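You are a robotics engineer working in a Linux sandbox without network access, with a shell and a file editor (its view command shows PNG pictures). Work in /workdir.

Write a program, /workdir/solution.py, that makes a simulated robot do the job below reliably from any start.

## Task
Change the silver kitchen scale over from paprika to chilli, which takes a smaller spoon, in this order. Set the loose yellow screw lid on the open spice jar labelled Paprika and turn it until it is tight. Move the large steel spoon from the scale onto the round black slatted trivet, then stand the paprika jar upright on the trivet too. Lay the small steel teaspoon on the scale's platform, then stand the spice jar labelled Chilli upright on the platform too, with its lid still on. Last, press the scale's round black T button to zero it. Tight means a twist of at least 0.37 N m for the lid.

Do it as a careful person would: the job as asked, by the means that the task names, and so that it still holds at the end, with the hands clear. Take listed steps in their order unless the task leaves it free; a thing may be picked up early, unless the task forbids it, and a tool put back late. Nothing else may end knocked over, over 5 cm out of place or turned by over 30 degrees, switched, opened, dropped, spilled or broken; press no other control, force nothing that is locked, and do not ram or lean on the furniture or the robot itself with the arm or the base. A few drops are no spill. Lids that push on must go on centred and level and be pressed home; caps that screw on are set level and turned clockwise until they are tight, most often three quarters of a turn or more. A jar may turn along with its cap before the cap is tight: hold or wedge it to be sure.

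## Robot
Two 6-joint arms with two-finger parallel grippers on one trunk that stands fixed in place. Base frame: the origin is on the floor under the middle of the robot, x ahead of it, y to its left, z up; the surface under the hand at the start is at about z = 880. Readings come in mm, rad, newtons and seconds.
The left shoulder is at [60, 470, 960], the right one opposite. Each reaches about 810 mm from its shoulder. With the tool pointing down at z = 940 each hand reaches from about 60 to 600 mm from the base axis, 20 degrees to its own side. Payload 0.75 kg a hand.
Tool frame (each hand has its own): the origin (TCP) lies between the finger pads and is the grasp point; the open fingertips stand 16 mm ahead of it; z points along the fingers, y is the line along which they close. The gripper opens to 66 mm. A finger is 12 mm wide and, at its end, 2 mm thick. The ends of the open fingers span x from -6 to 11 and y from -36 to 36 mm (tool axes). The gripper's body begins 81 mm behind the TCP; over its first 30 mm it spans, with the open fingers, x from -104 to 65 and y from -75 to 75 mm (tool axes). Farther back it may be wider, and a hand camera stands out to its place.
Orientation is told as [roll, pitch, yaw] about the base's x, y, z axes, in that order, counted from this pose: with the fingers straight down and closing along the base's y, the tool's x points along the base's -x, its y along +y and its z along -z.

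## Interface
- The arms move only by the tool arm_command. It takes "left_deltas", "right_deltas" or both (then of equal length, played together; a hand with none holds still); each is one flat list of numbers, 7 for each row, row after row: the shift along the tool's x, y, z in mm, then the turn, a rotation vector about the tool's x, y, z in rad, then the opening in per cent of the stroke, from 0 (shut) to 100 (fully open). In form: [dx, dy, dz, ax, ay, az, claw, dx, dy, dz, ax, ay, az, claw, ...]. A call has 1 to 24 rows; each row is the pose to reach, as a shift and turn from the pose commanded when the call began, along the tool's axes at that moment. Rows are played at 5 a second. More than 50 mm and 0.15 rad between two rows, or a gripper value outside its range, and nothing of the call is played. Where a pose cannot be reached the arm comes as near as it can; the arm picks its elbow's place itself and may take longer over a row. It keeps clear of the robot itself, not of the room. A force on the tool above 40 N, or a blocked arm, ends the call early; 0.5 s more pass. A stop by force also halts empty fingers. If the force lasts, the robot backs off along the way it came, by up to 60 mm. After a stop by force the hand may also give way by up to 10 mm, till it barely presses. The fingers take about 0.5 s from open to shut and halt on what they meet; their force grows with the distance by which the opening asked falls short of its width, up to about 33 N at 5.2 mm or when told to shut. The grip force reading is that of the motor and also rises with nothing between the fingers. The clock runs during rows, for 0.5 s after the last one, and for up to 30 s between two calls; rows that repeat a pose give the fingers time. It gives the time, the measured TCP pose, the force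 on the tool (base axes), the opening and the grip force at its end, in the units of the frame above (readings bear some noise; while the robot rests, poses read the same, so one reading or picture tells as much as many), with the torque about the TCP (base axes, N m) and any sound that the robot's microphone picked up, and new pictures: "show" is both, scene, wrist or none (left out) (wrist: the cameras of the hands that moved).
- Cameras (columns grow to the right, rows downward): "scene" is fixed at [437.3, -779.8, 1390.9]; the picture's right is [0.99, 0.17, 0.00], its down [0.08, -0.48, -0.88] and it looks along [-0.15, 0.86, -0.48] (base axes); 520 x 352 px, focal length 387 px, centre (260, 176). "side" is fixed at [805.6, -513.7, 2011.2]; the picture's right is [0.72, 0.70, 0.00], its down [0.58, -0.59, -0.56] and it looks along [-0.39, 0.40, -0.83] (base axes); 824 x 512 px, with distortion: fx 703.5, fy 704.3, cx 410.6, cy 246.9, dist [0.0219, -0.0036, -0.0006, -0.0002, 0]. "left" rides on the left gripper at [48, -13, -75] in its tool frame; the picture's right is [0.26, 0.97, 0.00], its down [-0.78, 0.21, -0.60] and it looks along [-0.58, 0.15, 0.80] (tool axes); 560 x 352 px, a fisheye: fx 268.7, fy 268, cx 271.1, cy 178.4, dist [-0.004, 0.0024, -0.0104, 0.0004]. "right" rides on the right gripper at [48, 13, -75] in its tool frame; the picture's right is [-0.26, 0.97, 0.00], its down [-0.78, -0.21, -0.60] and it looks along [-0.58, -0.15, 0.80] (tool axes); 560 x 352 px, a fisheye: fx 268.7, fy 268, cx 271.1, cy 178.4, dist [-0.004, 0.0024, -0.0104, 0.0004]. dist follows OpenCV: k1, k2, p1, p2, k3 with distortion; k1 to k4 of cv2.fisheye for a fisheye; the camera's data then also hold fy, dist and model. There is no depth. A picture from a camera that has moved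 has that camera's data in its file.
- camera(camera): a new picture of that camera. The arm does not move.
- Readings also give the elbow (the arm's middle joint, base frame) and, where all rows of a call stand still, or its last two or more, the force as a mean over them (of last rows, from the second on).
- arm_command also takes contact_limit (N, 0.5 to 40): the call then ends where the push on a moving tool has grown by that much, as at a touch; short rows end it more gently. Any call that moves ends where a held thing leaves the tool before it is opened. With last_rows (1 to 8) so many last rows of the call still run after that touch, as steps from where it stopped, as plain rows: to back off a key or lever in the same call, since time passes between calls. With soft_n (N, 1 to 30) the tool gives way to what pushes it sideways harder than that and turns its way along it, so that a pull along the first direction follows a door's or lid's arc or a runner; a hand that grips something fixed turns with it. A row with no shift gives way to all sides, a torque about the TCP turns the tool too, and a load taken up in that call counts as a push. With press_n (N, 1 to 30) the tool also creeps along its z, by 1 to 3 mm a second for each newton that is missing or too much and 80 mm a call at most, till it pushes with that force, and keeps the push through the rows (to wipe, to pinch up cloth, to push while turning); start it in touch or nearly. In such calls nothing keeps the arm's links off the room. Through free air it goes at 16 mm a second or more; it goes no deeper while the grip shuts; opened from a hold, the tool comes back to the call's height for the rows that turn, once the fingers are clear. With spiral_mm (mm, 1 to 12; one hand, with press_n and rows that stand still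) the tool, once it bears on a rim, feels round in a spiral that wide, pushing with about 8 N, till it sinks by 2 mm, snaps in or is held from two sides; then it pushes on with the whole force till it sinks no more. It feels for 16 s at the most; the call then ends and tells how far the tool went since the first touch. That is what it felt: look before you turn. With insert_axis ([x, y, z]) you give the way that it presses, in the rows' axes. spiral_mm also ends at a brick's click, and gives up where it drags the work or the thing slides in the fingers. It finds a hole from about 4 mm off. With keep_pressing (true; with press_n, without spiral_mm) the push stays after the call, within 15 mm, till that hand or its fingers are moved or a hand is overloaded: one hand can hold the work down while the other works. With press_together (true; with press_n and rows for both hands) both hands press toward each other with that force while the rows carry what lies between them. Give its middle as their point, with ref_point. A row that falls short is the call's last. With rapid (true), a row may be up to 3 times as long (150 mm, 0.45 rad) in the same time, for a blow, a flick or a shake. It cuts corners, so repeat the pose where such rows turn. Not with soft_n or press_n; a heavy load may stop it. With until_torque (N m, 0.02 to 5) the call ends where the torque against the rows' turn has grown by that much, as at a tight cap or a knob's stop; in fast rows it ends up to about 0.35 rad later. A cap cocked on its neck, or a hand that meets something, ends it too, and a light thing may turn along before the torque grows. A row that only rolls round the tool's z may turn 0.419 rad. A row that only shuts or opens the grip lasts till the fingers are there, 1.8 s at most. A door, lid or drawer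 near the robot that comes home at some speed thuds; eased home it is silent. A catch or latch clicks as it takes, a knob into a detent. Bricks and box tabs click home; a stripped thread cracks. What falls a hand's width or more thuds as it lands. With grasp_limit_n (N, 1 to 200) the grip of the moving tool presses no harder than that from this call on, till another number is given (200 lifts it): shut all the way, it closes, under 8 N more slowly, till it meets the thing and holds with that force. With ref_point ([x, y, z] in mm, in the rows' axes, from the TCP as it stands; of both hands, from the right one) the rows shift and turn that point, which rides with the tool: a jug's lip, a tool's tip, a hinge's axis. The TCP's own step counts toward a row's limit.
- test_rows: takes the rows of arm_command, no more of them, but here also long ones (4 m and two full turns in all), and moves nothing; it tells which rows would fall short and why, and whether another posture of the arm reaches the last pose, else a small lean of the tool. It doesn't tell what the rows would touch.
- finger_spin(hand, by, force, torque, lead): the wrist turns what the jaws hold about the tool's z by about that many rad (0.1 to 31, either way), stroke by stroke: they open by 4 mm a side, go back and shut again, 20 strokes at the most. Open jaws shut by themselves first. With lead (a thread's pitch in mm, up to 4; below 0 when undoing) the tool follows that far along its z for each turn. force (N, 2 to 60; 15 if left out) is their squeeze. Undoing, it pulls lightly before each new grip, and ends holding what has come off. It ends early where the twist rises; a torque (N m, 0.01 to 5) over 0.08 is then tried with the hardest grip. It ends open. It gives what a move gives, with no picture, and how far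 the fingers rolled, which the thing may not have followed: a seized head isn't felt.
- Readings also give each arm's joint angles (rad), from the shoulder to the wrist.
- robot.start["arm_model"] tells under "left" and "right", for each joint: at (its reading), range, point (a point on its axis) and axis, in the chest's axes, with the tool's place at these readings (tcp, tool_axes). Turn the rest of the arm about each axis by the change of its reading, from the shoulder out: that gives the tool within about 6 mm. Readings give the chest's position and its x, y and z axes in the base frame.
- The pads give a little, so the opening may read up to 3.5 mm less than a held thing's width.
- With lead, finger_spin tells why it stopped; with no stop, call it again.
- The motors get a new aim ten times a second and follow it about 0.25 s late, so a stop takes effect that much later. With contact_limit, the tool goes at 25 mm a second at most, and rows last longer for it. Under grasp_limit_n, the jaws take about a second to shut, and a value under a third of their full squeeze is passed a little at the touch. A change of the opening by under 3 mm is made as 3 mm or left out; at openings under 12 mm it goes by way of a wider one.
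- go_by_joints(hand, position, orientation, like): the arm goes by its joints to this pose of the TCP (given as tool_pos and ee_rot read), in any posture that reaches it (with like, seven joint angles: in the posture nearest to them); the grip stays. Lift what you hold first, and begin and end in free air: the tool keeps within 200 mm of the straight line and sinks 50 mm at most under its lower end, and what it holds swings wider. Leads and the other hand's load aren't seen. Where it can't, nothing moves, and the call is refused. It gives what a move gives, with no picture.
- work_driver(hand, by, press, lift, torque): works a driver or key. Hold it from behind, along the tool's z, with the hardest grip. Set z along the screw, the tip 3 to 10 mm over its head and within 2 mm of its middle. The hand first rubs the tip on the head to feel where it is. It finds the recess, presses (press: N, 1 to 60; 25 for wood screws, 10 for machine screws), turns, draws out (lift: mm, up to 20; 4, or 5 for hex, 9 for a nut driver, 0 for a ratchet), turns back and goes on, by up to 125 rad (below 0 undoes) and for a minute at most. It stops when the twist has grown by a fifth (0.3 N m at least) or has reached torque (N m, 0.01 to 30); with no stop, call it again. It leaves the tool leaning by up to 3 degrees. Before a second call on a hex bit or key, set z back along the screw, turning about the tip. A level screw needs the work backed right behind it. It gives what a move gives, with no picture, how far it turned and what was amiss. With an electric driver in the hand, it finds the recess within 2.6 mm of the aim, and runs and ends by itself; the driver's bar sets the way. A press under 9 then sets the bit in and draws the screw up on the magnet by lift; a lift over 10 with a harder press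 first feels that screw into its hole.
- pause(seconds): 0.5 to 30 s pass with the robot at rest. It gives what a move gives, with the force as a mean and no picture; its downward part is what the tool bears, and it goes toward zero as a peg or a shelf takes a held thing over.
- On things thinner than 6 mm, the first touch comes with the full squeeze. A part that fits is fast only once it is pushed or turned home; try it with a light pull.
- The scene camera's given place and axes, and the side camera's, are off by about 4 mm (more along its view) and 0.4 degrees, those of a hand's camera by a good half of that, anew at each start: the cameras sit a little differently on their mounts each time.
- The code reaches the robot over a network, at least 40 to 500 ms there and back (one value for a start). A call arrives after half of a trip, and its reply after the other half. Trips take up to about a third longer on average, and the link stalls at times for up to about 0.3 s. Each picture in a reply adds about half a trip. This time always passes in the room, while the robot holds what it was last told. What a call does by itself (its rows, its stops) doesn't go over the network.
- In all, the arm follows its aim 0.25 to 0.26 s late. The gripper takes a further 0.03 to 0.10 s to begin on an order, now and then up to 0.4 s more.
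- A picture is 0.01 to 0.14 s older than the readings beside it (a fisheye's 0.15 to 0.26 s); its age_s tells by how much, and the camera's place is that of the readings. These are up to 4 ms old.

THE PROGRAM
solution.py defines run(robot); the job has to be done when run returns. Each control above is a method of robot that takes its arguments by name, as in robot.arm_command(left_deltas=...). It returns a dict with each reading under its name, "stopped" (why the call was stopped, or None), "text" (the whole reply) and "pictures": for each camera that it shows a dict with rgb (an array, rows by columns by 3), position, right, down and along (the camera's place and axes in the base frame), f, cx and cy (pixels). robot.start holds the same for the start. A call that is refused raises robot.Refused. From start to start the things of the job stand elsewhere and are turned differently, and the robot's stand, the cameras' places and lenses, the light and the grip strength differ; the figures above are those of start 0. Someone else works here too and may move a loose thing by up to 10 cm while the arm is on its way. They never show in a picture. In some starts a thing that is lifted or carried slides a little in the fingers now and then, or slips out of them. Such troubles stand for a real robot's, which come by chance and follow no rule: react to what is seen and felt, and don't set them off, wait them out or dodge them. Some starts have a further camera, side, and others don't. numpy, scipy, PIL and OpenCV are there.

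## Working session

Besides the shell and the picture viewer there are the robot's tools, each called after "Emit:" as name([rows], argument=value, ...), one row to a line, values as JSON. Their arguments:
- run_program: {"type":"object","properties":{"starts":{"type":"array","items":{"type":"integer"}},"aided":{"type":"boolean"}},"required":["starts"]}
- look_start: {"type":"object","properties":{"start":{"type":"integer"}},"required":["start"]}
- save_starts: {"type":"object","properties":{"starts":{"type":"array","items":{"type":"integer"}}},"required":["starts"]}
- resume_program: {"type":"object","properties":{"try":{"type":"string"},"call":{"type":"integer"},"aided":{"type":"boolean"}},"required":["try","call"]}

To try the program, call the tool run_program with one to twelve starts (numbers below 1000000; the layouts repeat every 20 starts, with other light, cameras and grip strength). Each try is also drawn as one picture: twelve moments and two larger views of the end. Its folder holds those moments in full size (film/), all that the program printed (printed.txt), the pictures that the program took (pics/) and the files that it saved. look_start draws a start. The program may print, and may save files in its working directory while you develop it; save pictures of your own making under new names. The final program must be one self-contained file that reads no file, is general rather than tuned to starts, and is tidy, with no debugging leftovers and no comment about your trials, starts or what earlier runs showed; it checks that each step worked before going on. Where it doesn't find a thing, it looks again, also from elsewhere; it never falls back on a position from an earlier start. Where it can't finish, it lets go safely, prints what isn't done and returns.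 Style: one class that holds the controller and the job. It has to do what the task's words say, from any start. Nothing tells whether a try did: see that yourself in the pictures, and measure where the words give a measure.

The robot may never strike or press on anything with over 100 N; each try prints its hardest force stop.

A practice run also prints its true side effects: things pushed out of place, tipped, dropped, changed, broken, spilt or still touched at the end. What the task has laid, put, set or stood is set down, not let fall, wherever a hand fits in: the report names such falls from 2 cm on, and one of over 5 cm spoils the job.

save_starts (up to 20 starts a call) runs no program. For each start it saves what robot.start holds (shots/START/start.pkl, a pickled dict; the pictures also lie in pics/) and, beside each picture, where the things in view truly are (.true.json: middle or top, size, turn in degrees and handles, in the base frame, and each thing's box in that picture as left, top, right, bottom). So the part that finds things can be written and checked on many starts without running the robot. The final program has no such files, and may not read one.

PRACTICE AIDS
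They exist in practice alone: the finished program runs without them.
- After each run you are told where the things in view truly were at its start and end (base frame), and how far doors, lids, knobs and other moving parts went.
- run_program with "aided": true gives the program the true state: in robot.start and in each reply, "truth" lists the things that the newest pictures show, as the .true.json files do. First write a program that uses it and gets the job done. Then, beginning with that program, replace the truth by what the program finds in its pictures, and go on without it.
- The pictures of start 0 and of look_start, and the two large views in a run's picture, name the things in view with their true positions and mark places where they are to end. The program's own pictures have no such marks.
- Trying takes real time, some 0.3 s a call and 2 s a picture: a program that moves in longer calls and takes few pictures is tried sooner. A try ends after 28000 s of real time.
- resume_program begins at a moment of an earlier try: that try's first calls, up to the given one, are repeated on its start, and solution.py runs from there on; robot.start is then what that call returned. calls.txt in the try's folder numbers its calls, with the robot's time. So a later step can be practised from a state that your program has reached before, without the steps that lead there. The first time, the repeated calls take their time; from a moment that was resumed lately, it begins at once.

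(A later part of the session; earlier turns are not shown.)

View /workdir/tmp/a.png

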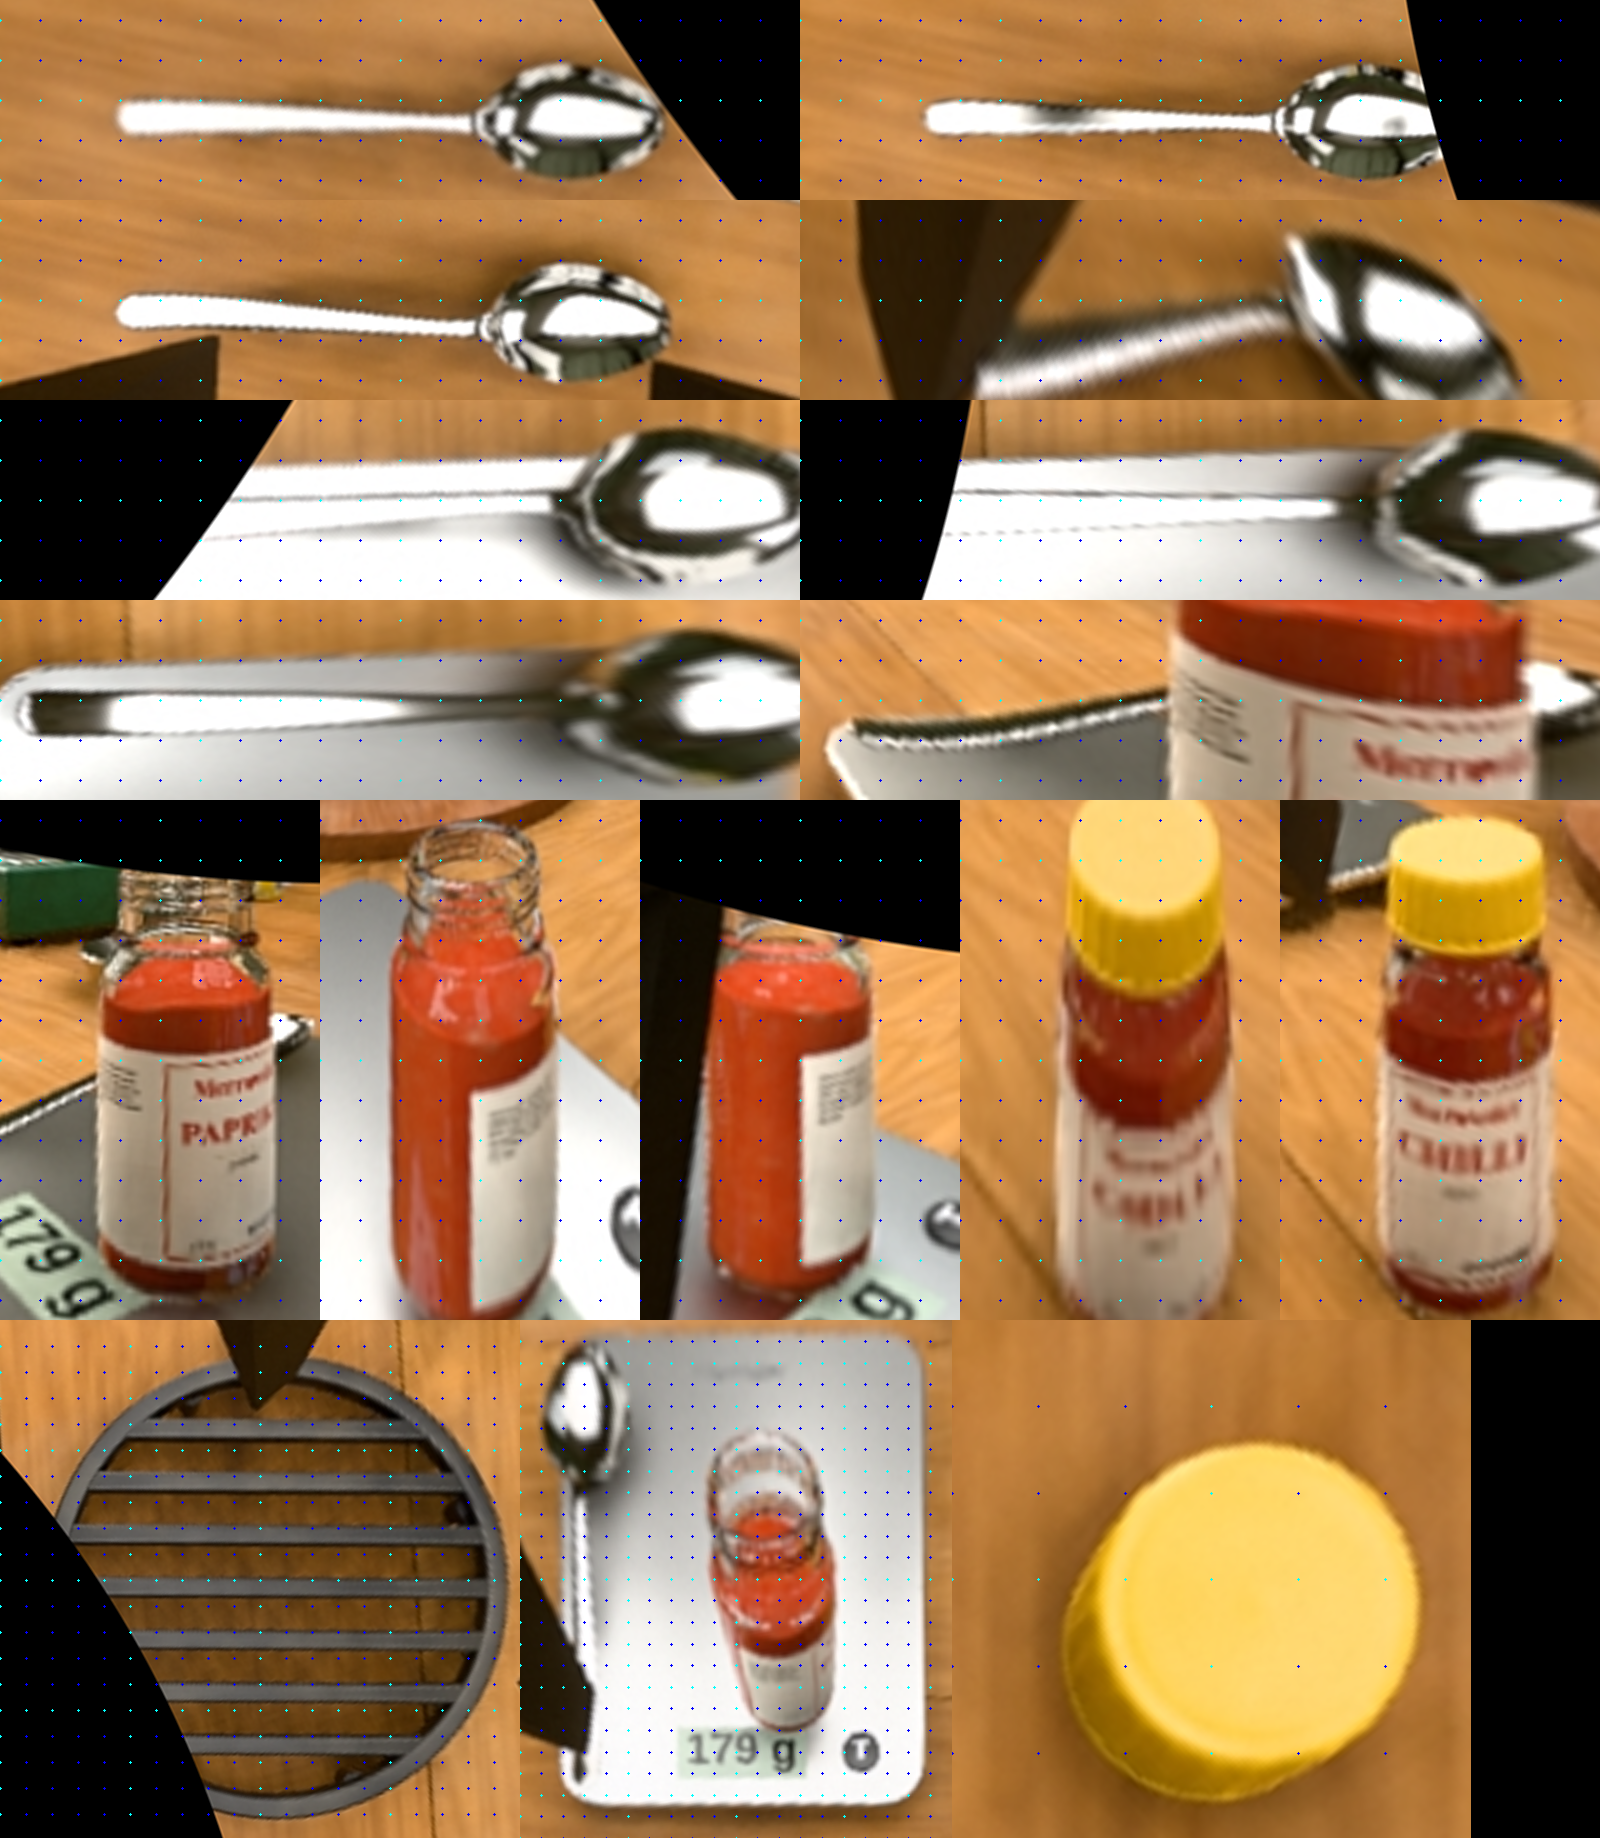

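```bash
cd /workdir && ls && cat build.sh && cat src/a_geom.py
```

```text
base_exp.py
build.sh
dev.py
dv.py
e3.py
exp1.py
exp2.py
lib.py
mont.py
pics
reg.py
runs
sheet.py
shots
solution.py
src
start0
summ.py
t1.py
t2.py
t3.py
t4.py
t5.py
t6.py
t7.py
t8.py
tmp
vs.py
#!/bin/bash
# build.sh experiment.py : development build
cd /workdir; cat src/[a-y]_*.py src/z_dev.py $1 > solution.py; cat src/[a-y]_*.py src/z_dev.py > lib.py; python3 -c "import solution"
import math
from types import SimpleNamespace

import cv2
import numpy as np
from scipy.linalg import block_diag
from scipy.spatial.transform import Rotation

HANDS = ("left", "right")
JOINTS = [0, 1, 3, 4, 5, 6]             # the readings carry a dummy third joint
UP = np.array([0.0, 0.0, 1.0])
DOWN = np.diag([-1.0, 1.0, -1.0])       # tool axes with the fingers straight down
TABLE = 880.0
DEG = math.pi / 180

# The map of the counter's wood grain: corner, cell size and cell counts.
MAP_CORNER = np.array([170.0, -520.0])
MAP_CELL = 1.25
MAP_SHAPE = (380, 900)

# How far the command has to lead each joint before it moves forward or back.
LEAD_FORWARD = np.array([0.2, 0.5, 0.75, 0.2, 0.25, 0.3]) * DEG
LEAD_BACK = np.array([-0.2, -1.4, -0.35, -0.2, -0.25, -0.3]) * DEG

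# Spread of an arm's calibration: joint zeros, sag of shoulder, elbow and wrist,
# shift and turn of the hand, height of the base; then of one pose about it.
CALIBRATION_SPREAD = np.r_[[2.5 * DEG] * 6, [0.7 * DEG] * 3, [1.5] * 3, [0.3 * DEG] * 3, 3.0]
POSE_SPREAD = np.r_[[1.0] * 3, [0.25 * DEG] * 3]


# ---------------------------------------------------------------- geometry

def turn(vector):
    """Rotation matrix of a rotation vector."""
    return cv2.Rodrigues(np.asarray(vector, float))[0]


def turn_vector(matrix):
    return Rotation.from_matrix(matrix).as_rotvec()


def nearest_rotation(matrix):
    u, _, v = np.linalg.svd(np.asarray(matrix, float))
    return u @ v


def unit(vector):
    return vector / np.linalg.norm(vector, axis=-1, keepdims=True)


def wrap(angle, period=2 * math.pi):
    return (angle + period / 2) % period - period / 2


def heading(angle):
    return np.array([math.cos(angle), math.sin(angle), 0.0])


def bearing(vector):
    return math.atan2(vector[1], vector[0])


def at_height(point, z):
    return np.array([point[0], point[1], z], float)


def apart(a, b):
    """Distance between two points as seen from above."""
    return math.hypot(a[0] - b[0], a[1] - b[1])


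def tool_axes(yaw, lean=0.0):
    """Tool axes with the fingers leaning from straight down toward the heading yaw."""
    return turn(UP * yaw) @ turn([0, -lean, 0]) @ DOWN


def angle_about(axis, a, b):
    cross = (axis[0] * (a[1] * b[2] - a[2] * b[1]) + axis[1] * (a[2] * b[0] - a[0] * b[2])
             + axis[2] * (a[0] * b[1] - a[1] * b[0]))
    return math.atan2(cross, a @ b - (a @ axis) * (b @ axis))


# -------------------------------------------------------------- kinematics

def make_arm(start, hand):
    model = start["arm_model"][hand]
    chest, origin = np.array(start["chest axes"], float).T, np.array(start["chest position"], float)
    picture = start["pictures"][hand]
    axes = Rotation.from_euler("xyz", start[hand + "_ee_rot"]).as_matrix() @ DOWN
    camera = nearest_rotation(np.array([picture[k] for k in ("right", "down", "along")]).T)
    return SimpleNamespace(
        hand=hand, at=np.array(model["at"])[JOINTS], range=np.array(model["range"])[JOINTS],
        point=np.array(model["point"])[JOINTS] @ chest.T + origin,
        axis=unit(np.array(model["axis"])[JOINTS] @ chest.T),
        tcp=chest @ model["tcp"] + origin, axes=nearest_rotation(chest @ np.array(model["tool_axes"]).T),
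        camera_place=axes.T @ (picture["position"] - np.array(start[hand + "_tool_pos"])),
        camera_axes=axes.T @ camera, calibration=np.zeros(len(CALIBRATION_SPREAD)),
        residue=np.zeros(6), lead=np.array([LEAD_FORWARD, LEAD_BACK]), claw=100.0, aim=None, adrift=False)


def chain(arm, q):
    """Nominal tool place and axes at the joint angles q, and each joint's point and axis."""
    rotation, shift, points, axes = np.eye(3), np.zeros(3), [], []
    for point, axis, angle in zip(arm.point, arm.axis, q - arm.at):
        points.append(rotation @ point + shift)
        axes.append(rotation @ axis)
        rotation = rotation @ turn(axis * angle)
        shift = points[-1] - rotation @ point
    return rotation @ arm.tcp + shift, rotation @ arm.axes, np.array(points), np.array(axes)


def unchain(arm, place, axes, near, margin=0.0):
    """Nominal joint angles nearest to `near` for a tool pose, or None if there are none."""
    whole, axis = axes @ arm.axes.T, arm.axis
    upper, fore = arm.point[2] - arm.point[1], arm.point[4] - arm.point[2]
    wrist = place + whole @ (arm.point[4] - arm.tcp) - arm.point[1]
    lengths = np.linalg.norm(upper), np.linalg.norm(fore)
    if np.linalg.norm(wrist) > sum(lengths) - 0.5 - 100 * margin:
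        return None
    waist = angle_about(axis[0], upper + fore, wrist)
    bend = angle_about(axis[2], upper, fore)
    cosine = (wrist @ wrist - upper @ upper - fore @ fore) / (2 * lengths[0] * lengths[1])
    elbow = math.copysign(math.acos(max(cosine, -1)), bend) - bend
    shoulder = angle_about(axis[1], upper + turn(axis[2] * elbow) @ fore, turn(-axis[0] * waist) @ wrist)
    rest = (turn(axis[0] * waist) @ turn(axis[1] * shoulder) @ turn(axis[2] * elbow)).T @ whole
    found = []
    for sign in (1, -1):
        pitch = sign * math.acos(np.clip(axis[3] @ rest @ axis[5], -1, 1)) - angle_about(axis[4], axis[3], axis[5])
        roll = angle_about(axis[3], turn(axis[4] * pitch) @ axis[5], rest @ axis[5])
        spin = angle_about(axis[5], axis[4], (turn(axis[3] * roll) @ turn(axis[4] * pitch)).T @ rest @ axis[4])
        q = wrap(arm.at + [waist, shoulder, elbow, roll, pitch, spin])
        if np.all(q > arm.range[:, 0] + margin) and np.all(q < arm.range[:, 1] - margin):
            found.append(q)
    return min(found, key=lambda q: np.abs(q - near)[:5].sum(), default=None)


def calibrated(arm, q):
    """True tool pose at the joint readings q, and how it changes with the calibration."""
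    x = arm.calibration
    place, _, points, axes = chain(arm, q)
    load = np.zeros((6, 3))
    for column, (joint, middle, span) in enumerate(((1, (points[2] + points[4] + place) / 3, 400.0),
                                                    (2, (points[4] + place) / 2, 300.0), (4, place, 400.0))):
        load[joint, column] = -np.cross(axes[joint], middle - points[joint])[2] / span
    place, tool, points, axes = chain(arm, q + x[:6] + load @ x[6:9])
    joints = np.vstack([np.cross(axes, place - points).T, axes.T])
    slope = np.hstack([joints, joints @ load, block_diag(tool, tool), np.r_[UP, 0, 0, 0][:, None]])
    return place + tool @ x[9:12] + UP * x[15], tool @ turn(x[12:15]), slope


def true_pose(arm, q, residue=None):
    place, axes, _ = calibrated(arm, q)
    residue = arm.residue if residue is None else residue
    return place + residue[:3], turn(residue[3:]) @ axes


def joints_for(arm, place, axes, near, margin=0.0):
    """Joint readings at which the tool truly has this pose, or None."""
    q = unchain(arm, place, axes, near, margin)
    if q is None:
        q = unchain(arm, place + 25 * unit(arm.point[1] - place + 200 * axes[:, 2]), axes, near)
    for _ in range(3):
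        if q is None:
            return None
        nominal, true = chain(arm, q), true_pose(arm, q)
        q = unchain(arm, place - true[0] + nominal[0], nominal[1] @ true[1].T @ axes, q, margin)
    return q


# ----------------------------------------------------------------- cameras

def make_view(picture, arm, q):
    return SimpleNamespace(
        rgb=picture["rgb"], focal=np.array([picture["f"], picture.get("fy", picture["f"])]),
        centre=np.array([picture["cx"], picture["cy"]]), lens=[float(k) for k in picture["dist"]],
        arm=arm, q=q, residue=np.zeros(6), place=None, axes=None, tool=None)


def pose_view(view):
    """Place a view's camera by its arm's calibration and the view's own residue."""
    view.tool = place, axes = true_pose(view.arm, view.q, view.residue)
    view.place, view.axes = place + axes @ view.arm.camera_place, axes @ view.arm.camera_axes


def lens_factor(view, angle):
    k, square = view.lens, angle * angle
    return 1 + square * (k[0] + square * (k[1] + square * (k[2] + square * k[3])))


def project(view, points):
    """Pixels at which the fisheye shows these points."""
    local = (points - view.place) @ view.axes
    radius = np.hypot(local[..., 0], local[..., 1]) + 1e-9
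    angle = np.minimum(np.arctan2(radius, local[..., 2]), 1.4)
    return local[..., :2] * (angle * lens_factor(view, angle) / radius)[..., None] * view.focal + view.centre


def sample(image, pixels, outside=0, smooth=cv2.INTER_LINEAR):
    return cv2.remap(image, pixels.astype(np.float32), None, smooth, borderValue=[outside] * 4)


def plane_grid(corner, shape, cell, z):
    x, y = (corner[k] + cell * np.arange(shape[k]) for k in (0, 1))
    return np.stack(np.broadcast_arrays(x[:, None], y[None, :], float(z)), -1)


def blur(image, sigma):
    return cv2.GaussianBlur(image, (0, 0), sigma)


def masked_blur(image, mask, sigma):
    return blur(image * mask, sigma) / (blur(mask, sigma) + 1e-4)


def shrink(mask, size):
    return cv2.erode(mask.astype(np.uint8), np.ones((size, size)), borderValue=0) > 0


def grow(mask, size):
    return cv2.dilate(mask.astype(np.uint8), np.ones((size, size))) > 0


def read_colours(view):
    """Log brightness, and the two log colour ratios taken relative to the counter's wood."""
    log = np.log(blur(view.rgb.astype(np.float32), 0.7) + 4)
    red, warm, light = log[..., 0] - log[..., 1], log[..., 1] - log[..., 2], log[..., 1]
    likely = (red > 0.15) & (red < 0.7) & (warm > 0.3) & (warm < 1.5) & (log[..., 0] > 4.2)
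    usual = [np.median(c[likely]) for c in (red, warm, light)] if likely.sum() > 500 else [0.4, 0.8, 4.9]
    view.red, view.warm, view.light, view.usual = red - usual[0], warm - usual[1], light - usual[2], usual
    wood = (abs(view.red) < 0.12) & (abs(view.warm) < 0.3) & (abs(view.light) < 0.55)
    view.wood = cv2.morphologyEx(wood.astype(np.uint8), cv2.MORPH_CLOSE, np.ones((3, 3))) > 0


# ----------------------------------------------------------- the grain map

def grain_of(view):
    """A view's wood grain laid out on the map's cells, with a weight for each cell."""
    grid = plane_grid(MAP_CORNER, MAP_SHAPE, MAP_CELL, TABLE)
    pixels = project(view, grid)
    pixel_size = ((grid - view.place) ** 2).sum(-1) / max(view.place[2] - TABLE, 1) / view.focal[0]
    mask = ((sample(shrink(view.wood, 5).astype(np.float32), pixels) > 0.99) & (pixel_size < 3.2)).astype(np.float32)
    light = np.log(view.rgb[..., :2].astype(np.float32).sum(-1) + 10)
    flat = np.where(pixel_size < 0.7, sample(blur(light, 1.0), pixels), sample(light, pixels, smooth=cv2.INTER_CUBIC))
    band = masked_blur(flat, mask, 0.9) - masked_blur(flat, mask, 3.5)
    band = np.clip(band / np.sqrt(masked_blur(band * band, mask, 8) + 1e-5), -2.5, 2.5) * mask
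    return band, (mask / np.maximum(pixel_size, 1.0) ** 3).astype(np.float32)


def match_grain(first, second, reach, step, half=15):
    """Points of one grain picture and where the other shows them, within `reach` cells."""
    size = 2 * half + 1
    cover = [cv2.blur((weight > 0).astype(np.float32), (size, size)) for _, weight in (first, second)]
    padded, pairs = np.pad(second[0], reach + half), []
    for i in range(half, MAP_SHAPE[0] - half, step):
        for j in range(half, MAP_SHAPE[1] - half, step):
            if cover[0][i, j] < 0.6 or cover[1][i, j] < 0.5:
                continue
            patch = first[0][i - half:i + half + 1, j - half:j + half + 1]
            window = padded[i:i + size + 2 * reach, j:j + size + 2 * reach]
            score = cv2.matchTemplate(window, patch, cv2.TM_CCORR) / ((patch * patch).sum() + 1e-3)
            a, b = np.unravel_index(score.argmax(), score.shape)
            if min(a, b) < 1 or max(a, b) >= 2 * reach or score[a, b] < 0.35:
                continue
            s = score[a - 1:a + 2, b - 1:b + 2]
            mixed = (s[2, 2] + s[0, 0] - s[0, 2] - s[2, 0]) / 4
            curve = -np.array([[s[2, 1] + s[0, 1] - 2 * s[1, 1], mixed], [mixed, s[1, 2] + s[1, 0] - 2 * s[1, 1]]])
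            if np.linalg.det(curve) > 1e-5:
                fine = np.clip(np.linalg.solve(curve, [s[2, 1] - s[0, 1], s[1, 2] - s[1, 0]]) / 2, -1, 1)
                pairs.append([[i, j], [i + a - reach + fine[0], j + b - reach + fine[1]]])
    flat = np.reshape(pairs, (-1, 2, 2)) * MAP_CELL + MAP_CORNER
    points = np.concatenate([flat, np.full((len(flat), 2, 1), TABLE)], -1)
    return points[:, 0], points[:, 1]


def sight_lines(view, points):
    return unit((points - view.place) @ view.axes)


def on_counter(view, lines):
    """Where sight lines meet the counter, and how that changes with the tool's pose."""
    ways = lines @ view.axes.T
    points = view.place + ways * ((TABLE - view.place[2]) / ways[:, 2])[:, None]
    slide = np.eye(3)[:2] - (ways[:, :2] / ways[:, 2:])[:, :, None] * UP
    return points[:, :2], np.concatenate([slide, np.cross((points - view.tool[0])[:, None], slide)], -1)


# ------------------------------------------------------------ fitting outlines

def find_steps(image, pixels, normals, reach):
    """Along each normal, the offset and size of the image's steepest fall within `reach` pixels."""
    offsets = np.arange(-reach - 1, reach + 1.01, 0.5)
    profile = sample(image, pixels[:, None] + normals[:, None] * offsets[:, None], np.nan)
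    fall = np.nan_to_num(profile[:, :-2] - profile[:, 2:])
    best = fall[:, 1:-1].argmax(1) + 1
    before, peak, after = (fall[np.arange(len(fall)), best + k] for k in (-1, 0, 1))
    fine = np.clip((before - after) / np.minimum(before - 2 * peak + after, -1e-6) / 2, -0.5, 0.5)
    return offsets[best + 1] + 0.5 * fine, np.where((peak >= before) & (peak >= after), peak, 0)


def fit_outline(outline, guess, spread, images, reaches, least_step):
    """Fit the parameters of an outline to the edges in some pictures.

    outline(parameters) gives, for each picture, the outline's pixels and pixels just outside
    them; the pictures are brighter inside. Gives the parameters and the share of points that fit.
    """
    guess, spread = np.array(guess, float), np.array(spread, float)
    x = guess.copy()
    for reach in reaches:
        drawn = outline(x)
        normals = [unit(outside - pixels) for pixels, outside in drawn]
        found = [find_steps(image, pixels, n, reach) for image, (pixels, _), n in zip(images, drawn, normals)]
        miss, step = (np.concatenate(part) for part in zip(*found))
        slope = np.array([np.concatenate([((moved[0] - base[0]) * n).sum(1)
                                          for moved, base, n in zip(outline(x + nudge), drawn, normals)])
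                          for nudge in np.diag(spread * 0.01)]).T * 100
        change = np.zeros(len(x))
        for tolerance in (max(reach / 2, 0.7), max(reach / 4, 0.7), max(reach / 8, 0.7)):
            weight = (step > least_step) / (1 + ((miss - slope @ change) / tolerance) ** 2) ** 2 / tolerance ** 2
            change = np.linalg.solve(slope.T @ (slope * weight[:, None]) + np.eye(len(x)),
                                     slope.T @ (miss * weight) + (guess - x) / spread)
        x = x + change * spread
    return x, float(np.mean((step > least_step) & (abs(miss - slope @ change) < 1.2)))
```

```bash
cd /workdir && cat src/b_ctrl.py && cat src/z_dev.py && cat e3.py && cat dv.py && cat vs.py
```

```text
class ScaleChangeover:
    """The controller of both arms and the job they do."""

    def __init__(self, robot):
        self.robot = robot
        self.now = robot.start
        self.arms = {hand: make_arm(robot.start, hand) for hand in HANDS}
        self.certainty = np.diag(np.tile(CALIBRATION_SPREAD, 2) ** -2.0)
        self.grain_sum = np.zeros(MAP_SHAPE, np.float32)
        self.grain_weight = np.zeros(MAP_SHAPE, np.float32)
        for arm in self.arms.values():
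            arm.aim = chain(arm, self.joints(arm))[:2]
            arm.adrift = True

    # ------------------------------------------------------------ moving

    def call(self, control, **arguments):
        self.now = getattr(self.robot, control)(**arguments)
        return self.now

    def joints(self, arm):
        return np.array(self.now[arm.hand + "_joint angles"])[JOINTS]

    def pose(self, arm):
        return true_pose(arm, self.joints(arm))

    def aimed_joints(self, arm):
        q = self.joints(arm)
        aimed = unchain(arm, *arm.aim, q)
        return q if aimed is None or np.abs(aimed - q).max() > 0.2 else aimed

    def lose_aim(self, arm):
        """After the robot has changed the command by itself, take it to be where the arm is."""
        arm.aim, arm.adrift = chain(arm, self.joints(arm))[:2], True

    def with_lead(self, arm, path):
        """Commands for a path of joint readings, ahead of each joint by its dead band."""
        held = self.joints(arm)
        lead, commands = self.aimed_joints(arm) - held, []
        for q in path:
            moves = np.abs(q - held) > 0.1 * DEG
            lead = np.where(moves, np.where(q > held, *arm.lead), np.clip(lead, arm.lead[1], arm.lead[0]))
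            held = np.where(moves, q, held)
            commands.append(held + lead)
        return commands

    def learn_lead(self, arm, path):
        """Note how far the command led each joint that has just moved through free air."""
        q, aimed = self.joints(arm), self.aimed_joints(arm)
        for joint in range(6):
            travel = path[-1][joint] - np.array([p[joint] for p in path[::-1]])
            travel = travel[np.abs(travel) > 0.15 * DEG]
            if not len(travel):
                continue
            side = int(travel[0] < 0)
            error = aimed[joint] - q[joint] - arm.lead[side, joint]
            if arm.adrift and abs(travel).max() > 1.5 * DEG:
                aimed[joint] -= error
            else:
                usual = (LEAD_FORWARD, LEAD_BACK)[side][joint]
                arm.lead[side, joint] = usual + np.clip(arm.lead[side, joint] + 0.7 * error - usual, -1.5 * DEG, 1.5 * DEG)
        if arm.adrift:
            arm.aim, arm.adrift = chain(arm, aimed)[:2], False

    def play(self, paths, free=True, **options):
        """Take each arm in `paths` along its joint path. Tells whether no stop cut it short."""
        starts = {hand: self.joints(self.arms[hand]) for hand in paths}
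        commands = {hand: self.with_lead(self.arms[hand], path) for hand, path in paths.items()}
        count = max(map(len, commands.values()))
        for first in range(0, count, 24):
            rows = {}
            for hand, command in commands.items():
                arm, rows[hand + "_deltas"] = self.arms[hand], []
                place, axes = arm.aim
                for k in range(first, min(first + 24, count)):
                    arm.aim = chain(arm, command[min(k, len(command) - 1)])[:2]
                    row = np.r_[axes.T @ (arm.aim[0] - place), turn_vector(axes.T @ arm.aim[1]), arm.claw]
                    rows[hand + "_deltas"] += row.tolist()
            reply = self.call("arm_command", **rows, **options)
            if reply["stopped"] or "out of reach" in reply["text"]:
                for hand in paths:
                    self.lose_aim(self.arms[hand])
                return False
        if free:
            for hand, path in paths.items():
                self.learn_lead(self.arms[hand], [starts[hand]] + list(path))
        return True

    def swing_path(self, arm, goal, start=None, stride=30.0):
        """A path that is straight in the joints, in steps that one row can take."""
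        start = self.joints(arm) if start is None else start
        fine = np.linspace(start, goal, 9)
        poses = [chain(arm, q)[:2] for q in fine]
        steps = [max(np.linalg.norm(a[0] - b[0]) / stride, np.linalg.norm(turn_vector(a[1].T @ b[1])) / 0.1)
                 for a, b in zip(poses, poses[1:])]
        return list(np.linspace(start, goal, max(1, math.ceil(8 * max(steps))) + 1)[1:])

    def line_path(self, arm, place, axes, start=None, stride=20.0):
        """A path that takes the tool straight to a true pose, or None if it is out of reach."""
        q = self.joints(arm) if start is None else start
        here, now = true_pose(arm, q)
        twist, path = turn_vector(axes @ now.T), []
        count = max(1, math.ceil(max(np.linalg.norm(place - here) / stride, np.linalg.norm(twist) / 0.1)))
        for share in np.arange(1, count + 1) / count:
            last, q = q, joints_for(arm, here + share * (place - here), turn(share * twist) @ now, q)
            if q is None or np.abs(q - last).max() > 0.7:
                return None
            path.append(q)
        return path

    def settle(self, arm, place, axes, within=1.0, tries=5):
        """Bring the tool to a true pose through free air and trim it there."""
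        for _ in range(tries):
            here, now = self.pose(arm)
            miss = max(np.linalg.norm(place - here), 100 * np.linalg.norm(turn_vector(axes @ now.T)))
            if miss < within:
                break
            path = self.line_path(arm, place, axes)
            if path is None:
                raise RuntimeError("a pose is out of the %s arm's reach" % arm.hand)
            self.play({arm.hand: path + path[-1:]})

    def set_claw(self, arm, claw, **options):
        arm.claw = float(claw)
        self.call("arm_command", **{arm.hand + "_deltas": ([0.0] * 6 + [arm.claw]) * 2}, **options)
        return self.now[arm.hand + "_finger_gap"]

    # ------------------------------------------- knowing where the hands are

    def snap(self, arm, picture=None):
        """A view from a hand's camera, placed by the arm's calibration alone."""
        picture = picture or self.robot.camera(camera=arm.hand)["pictures"][arm.hand]
        view = make_view(picture, arm, self.joints(arm))
        read_colours(view)
        pose_view(view)
        return view

    def adjust(self, views, ties, tolerances):
        """Fit both arms' calibrations and the views' poses to grain matches.

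        A tie is (view index, its sight lines, other view index, its sight lines), or has None
        and map points for the last two. Gives the matches that agree and the new certainty.
        """
        size, arms = len(CALIBRATION_SPREAD), list(self.arms.values())
        prior = block_diag(self.certainty, *[np.diag(POSE_SPREAD ** -2.0)] * len(views))
        mean = np.r_[self.anchor, np.zeros(6 * len(views))]
        state = np.concatenate([arm.calibration for arm in arms] + [view.residue for view in views])
        for tolerance in tolerances:
            slopes = np.zeros((len(views), 6, len(state)))
            for k, view in enumerate(views):
                first = size * HANDS.index(view.arm.hand)
                slopes[k, :, first:first + size] = calibrated(view.arm, view.q)[2]
                slopes[k, :, 2 * size + 6 * k:2 * size + 6 * k + 6] = np.eye(6)
            normal, pull, agreed = prior.copy(), prior @ (mean - state), np.zeros(len(views), int)
            for a, lines, b, others in ties:
                points, slope = on_counter(views[a], lines)
                slope = slope @ slopes[a]
                if b is not None:
                    others, other_slope = on_counter(views[b], others)
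                    slope = slope - other_slope @ slopes[b]
                miss = others[:, :2] - points
                distance = np.linalg.norm(miss, axis=1)
                weight = np.repeat((1 + (distance / tolerance) ** 2) ** -2.0 / max(tolerance, 0.7) ** 2, 2)
                slope = slope.reshape(-1, len(state))
                normal += slope.T @ (slope * weight[:, None])
                pull += slope.T @ (miss.ravel() * weight)
                agreed[[a] if b is None else [a, b]] += (distance < 1.5).sum()
            state = state + np.linalg.solve(normal, pull)
            for k, arm in enumerate(arms):
                arm.calibration = state[k * size:(k + 1) * size]
            for view, residue in zip(views, state[2 * size:].reshape(-1, 6)):
                view.residue = residue
                pose_view(view)
        return agreed, np.linalg.inv(np.linalg.inv(normal)[:2 * size, :2 * size])

    def add_to_map(self, view):
        band, weight = grain_of(view)
        weight = weight * (self.grain_weight < 0.6)
        self.grain_sum += band * weight
        self.grain_weight += weight

    def build_map(self, views):
        """Tie the first views together by the grain; that also calibrates the arms."""
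        self.anchor = np.zeros(2 * len(CALIBRATION_SPREAD))
        for same_arm, reach, step, tolerances in ((True, 24, 36, (20, 10, 5, 3, 2)), (False, 24, 36, (20, 10, 5, 3, 2)),
                                                  (False, 5, 28, (2, 1, 1, 1))):
            grains, ties = [grain_of(view) for view in views], []
            for a, first in enumerate(views):
                for b, second in enumerate(views[:a]):
                    if first.arm is second.arm or not same_arm:
                        own, other = match_grain(grains[a], grains[b], reach, step)
                        ties.append((a, sight_lines(first, own), b, sight_lines(second, other)))
            agreed, certainty = self.adjust(views, ties, tolerances)
        self.certainty, self.anchor = certainty, np.concatenate([arm.calibration for arm in self.arms.values()])
        for view, count in zip(views, agreed):
            view.agreed = count
            if count >= 30:
                self.add_to_map(view)

    def look(self, arm, picture=None):
        """A view placed by the grain map; it also corrects the arm's idea of its pose."""
        view = self.snap(arm, picture)
        known = self.grain_sum / (self.grain_weight + 1e-6), self.grain_weight
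        for reach, tolerances in ((10, (8, 4, 2, 1)), (3, (1.5, 1, 1))):
            own, other = match_grain(grain_of(view), known, reach, 12 if view.place[2] < TABLE + 190 else 20)
            agreed, certainty = self.adjust([view], [(0, sight_lines(view, own), None, other)], tolerances)
        self.certainty, self.anchor = certainty, np.concatenate([arm.calibration for arm in self.arms.values()])
        view.agreed, arm.residue = agreed[0], view.residue
        if view.agreed >= 40:
            self.add_to_map(view)
        return view


import pickle, time, traceback, copy
np.set_printoptions(precision=2, suppress=True, linewidth=190)
class Dev(ScaleChangeover):
    def __init__(s, robot):
        s.log = []; s.views = []; s.verbose = False; s.tag = ''
        super().__init__(robot)
    def call(s, control, **k):
        o = super().call(control, **k)
        s.log.append((control, k, {a: b for a, b in o.items() if a not in ('pictures', 'text')},
                      {h: (a.aim, a.lead.copy()) for h, a in s.arms.items()}))
        if o['stopped'] or 'out of reach' in o['text']:
            print('  !! call', len(s.log), o['stopped'], [l for l in o['text'].split('\n') if 'reach' in l])
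        return o
    def snap(s, arm, picture=None):
        v = super().snap(arm, picture); v.truth = s.now.get('truth'); v.gap = s.now[arm.hand + '_finger_gap']; v.tag = s.tag; v.ncall = len(s.log)
        s.views.append(v); return v
    def look(s, arm, picture=None):
        v = super().look(arm, picture)
        print('  look', len(s.views) - 1, arm.hand, s.tag, v.agreed, v.residue[:3], np.degrees(v.residue[3:]))
        return v
    def save(s):
        V = [SimpleNamespace(**{k: x for k, x in vars(v).items() if k not in ('red', 'warm', 'light', 'wood')}) for v in s.views]
        pickle.dump(dict(start=s.robot.start, log=s.log, views=V, arms=s.arms), open('log.pkl', 'wb'))
    def P(s, p, yaw, lean=0): return np.array(p, float), tool_axes(yaw * DEG, lean * DEG)
    def swing(s, **goals):
        paths = {}
        for h, (p, R) in goals.items():
            a = s.arms[h]; q = joints_for(a, p, R, np.array([0, 0, 0, 0, 0.5, 0]))
            if q is None: print('unreachable', h, p); continue
            paths[h] = s.swing_path(a, q)
            paths[h] += paths[h][-1:]
        if paths: s.play(paths)
        for h, (p, R) in goals.items():
            p1, R1 = s.pose(s.arms[h]); print('swing', h, p, 'err', p1 - p, np.degrees(turn_vector(R1 @ R.T)), np.degrees(s.arms[h].lead).ravel())
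def run(robot):
    s = Dev(robot)
    try:
        experiment(s)
    except Exception:
        print(traceback.format_exc())
    finally:
        s.save()
def experiment(s):
    L,R=s.arms['left'],s.arms['right']
    V=[s.snap(a,s.robot.start['pictures'][a.hand]) for a in (L,R)]
    for l,r in ((((250,280,1120),0,-5),((250,-120,1090),10,0)),(((260,120,1090),-10,0),((250,-280,1120),0,-5)),(((340,330,1120),-70,10),((340,-330,1120),70,10)),(((430,230,1100),-150,0),((430,-230,1100),150,0))):
        s.swing(left=s.P(*l),right=s.P(*r))
        V+=[s.snap(a) for a in (L,R)]
    t=time.process_time();s.build_map(V);print('map',time.process_time()-t)
    for v in V: print(v.agreed,v.residue[:3],np.degrees(v.residue[3:]))
    for a in (L,R): print(np.degrees(a.calibration[:9]),a.calibration[9:12],np.degrees(a.calibration[12:15]),a.calibration[15])
    s.swing(left=s.P((330,330,1100),-60),right=s.P((330,-330,1100),60))
    s.tag='fingers'
    for claw in (100,60,25,0,100):
        for a in (L,R):
            print(s.set_claw(a,claw)); s.look(a)
    T={}
    for c in ('scene','side','left','right'):
        pass
    T=s.robot.start['truth']
    get=lambda n:[np.array(t['centre']) for t in T if t['name']==n]
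    jar=max(get('spice jar'),key=lambda c:c[2]);chilli=min(get('spice jar'),key=lambda c:c[2]);lid=min(get('lid'),key=lambda c:c[2])
    s.tag='close'
    def goto(a,p,yaw,lean=0):
        P=s.P(p,yaw,lean);s.swing(**{a.hand:P});n=len(s.log);s.settle(a,*P);print('settled',len(s.log)-n,s.pose(a)[0]-P[0]);s.look(a)
    for yaw in (-150,-60,30): goto(L,at_height(jar,1045),yaw)
    goto(L,at_height(jar,1030)+[-40,40,0],-45,30)
    tea=get('teaspoon')[0]
    goto(L,at_height(tea,1040),-60)
    for yaw in (-80,10): goto(L,at_height(tea,960),yaw)
    goto(L,(300,380,1060),-20,20)
    goto(L,(330,330,1040),-30,50)
    goto(L,(330,330,1100),-60)
    tr=get('trivet')[0]
    goto(R,at_height(tr,1020),40)
    goto(R,at_height(tr,960),0)
    goto(R,at_height(tr,1060),50,40)
    goto(R,(280,-170,1060),55,75)
    goto(R,(280,-200,1090),55,0)
    goto(R,at_height(lid,1030),60,10)
    goto(R,at_height(lid,950),60,10)
from lib import *
import glob,json
def load(run):
    D=pickle.load(open(f'runs/{run}/log.pkl','rb'))
    for v in D['views']: read_colours(v)
    return D
def truth(n):
    T={}
    for f in glob.glob(f'shots/{n%20}/pics/*.true.json'):
        for t in json.load(open(f))['things']:
            c=t.get('centre',t.get('top'));k=t['name']
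            if k=='spice jar': k='paprika' if c[2]>940 else 'chilli'
            if k=='lid' and c[2]>900: continue
            T[k]=(np.array(c),t.get('yaw',0)*DEG)
    return T
def patch(v,c,ex,ey,w,h,s=3,grid=10):
    a=(np.arange(int(w*s))/s-w/2);b=(h/2-np.arange(int(h*s))/s)
    G=np.array(c)+a[None,:,None]*ex+b[:,None,None]*ey
    im=sample(v.rgb,project(v,G),smooth=cv2.INTER_CUBIC)[:,:,::-1].copy()
    if grid:
        for i in np.arange(-(w//2//grid)*grid,w/2,grid):
            for j in np.arange(-(h//2//grid)*grid,h/2,grid):
                cv2.circle(im,(int((i+w/2)*s),int((h/2-j)*s)),1,(255,0,0) if i%50 and j%50 else (255,255,0),-1)
    return im
def tile(ims,cols,name='tmp/a.png'):
    H=max(i.shape[0] for i in ims);W=max(i.shape[1] for i in ims);rows=(len(ims)+cols-1)//cols
    M=np.zeros((rows*H,cols*W,3),np.uint8)
    for k,im in enumerate(ims):
        if im.ndim==2: im=im[...,None]
        M[k//cols*H:k//cols*H+im.shape[0],k%cols*W:k%cols*W+im.shape[1]]=im
    cv2.imwrite(name,M)
# vs.py run cols scale idx... : sheet of logged views
import sys,pickle,cv2,numpy as np
D=pickle.load(open(f'runs/{sys.argv[1]}/log.pkl','rb'));cols=int(sys.argv[2]);sc=float(sys.argv[3])
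ims=[]
for k in sys.argv[4:]:
    v=D['views'][int(k)];im=cv2.resize(v.rgb[:,:,::-1],None,fx=sc,fy=sc,interpolation=cv2.INTER_AREA if sc<1 else cv2.INTER_CUBIC)
    t=f'{k} {v.arm.hand} {v.tag}';cv2.putText(im,t,(4,14),0,0.5,(0,0,0),3);cv2.putText(im,t,(4,14),0,0.5,(0,255,255),1);ims.append(im)
H,W=ims[0].shape[:2];rows=(len(ims)+cols-1)//cols
M=np.zeros((rows*H,cols*W,3),np.uint8)
for k,im in enumerate(ims): M[k//cols*H:k//cols*H+H,k%cols*W:k%cols*W+W]=im
cv2.imwrite('tmp/a.png',M)
```

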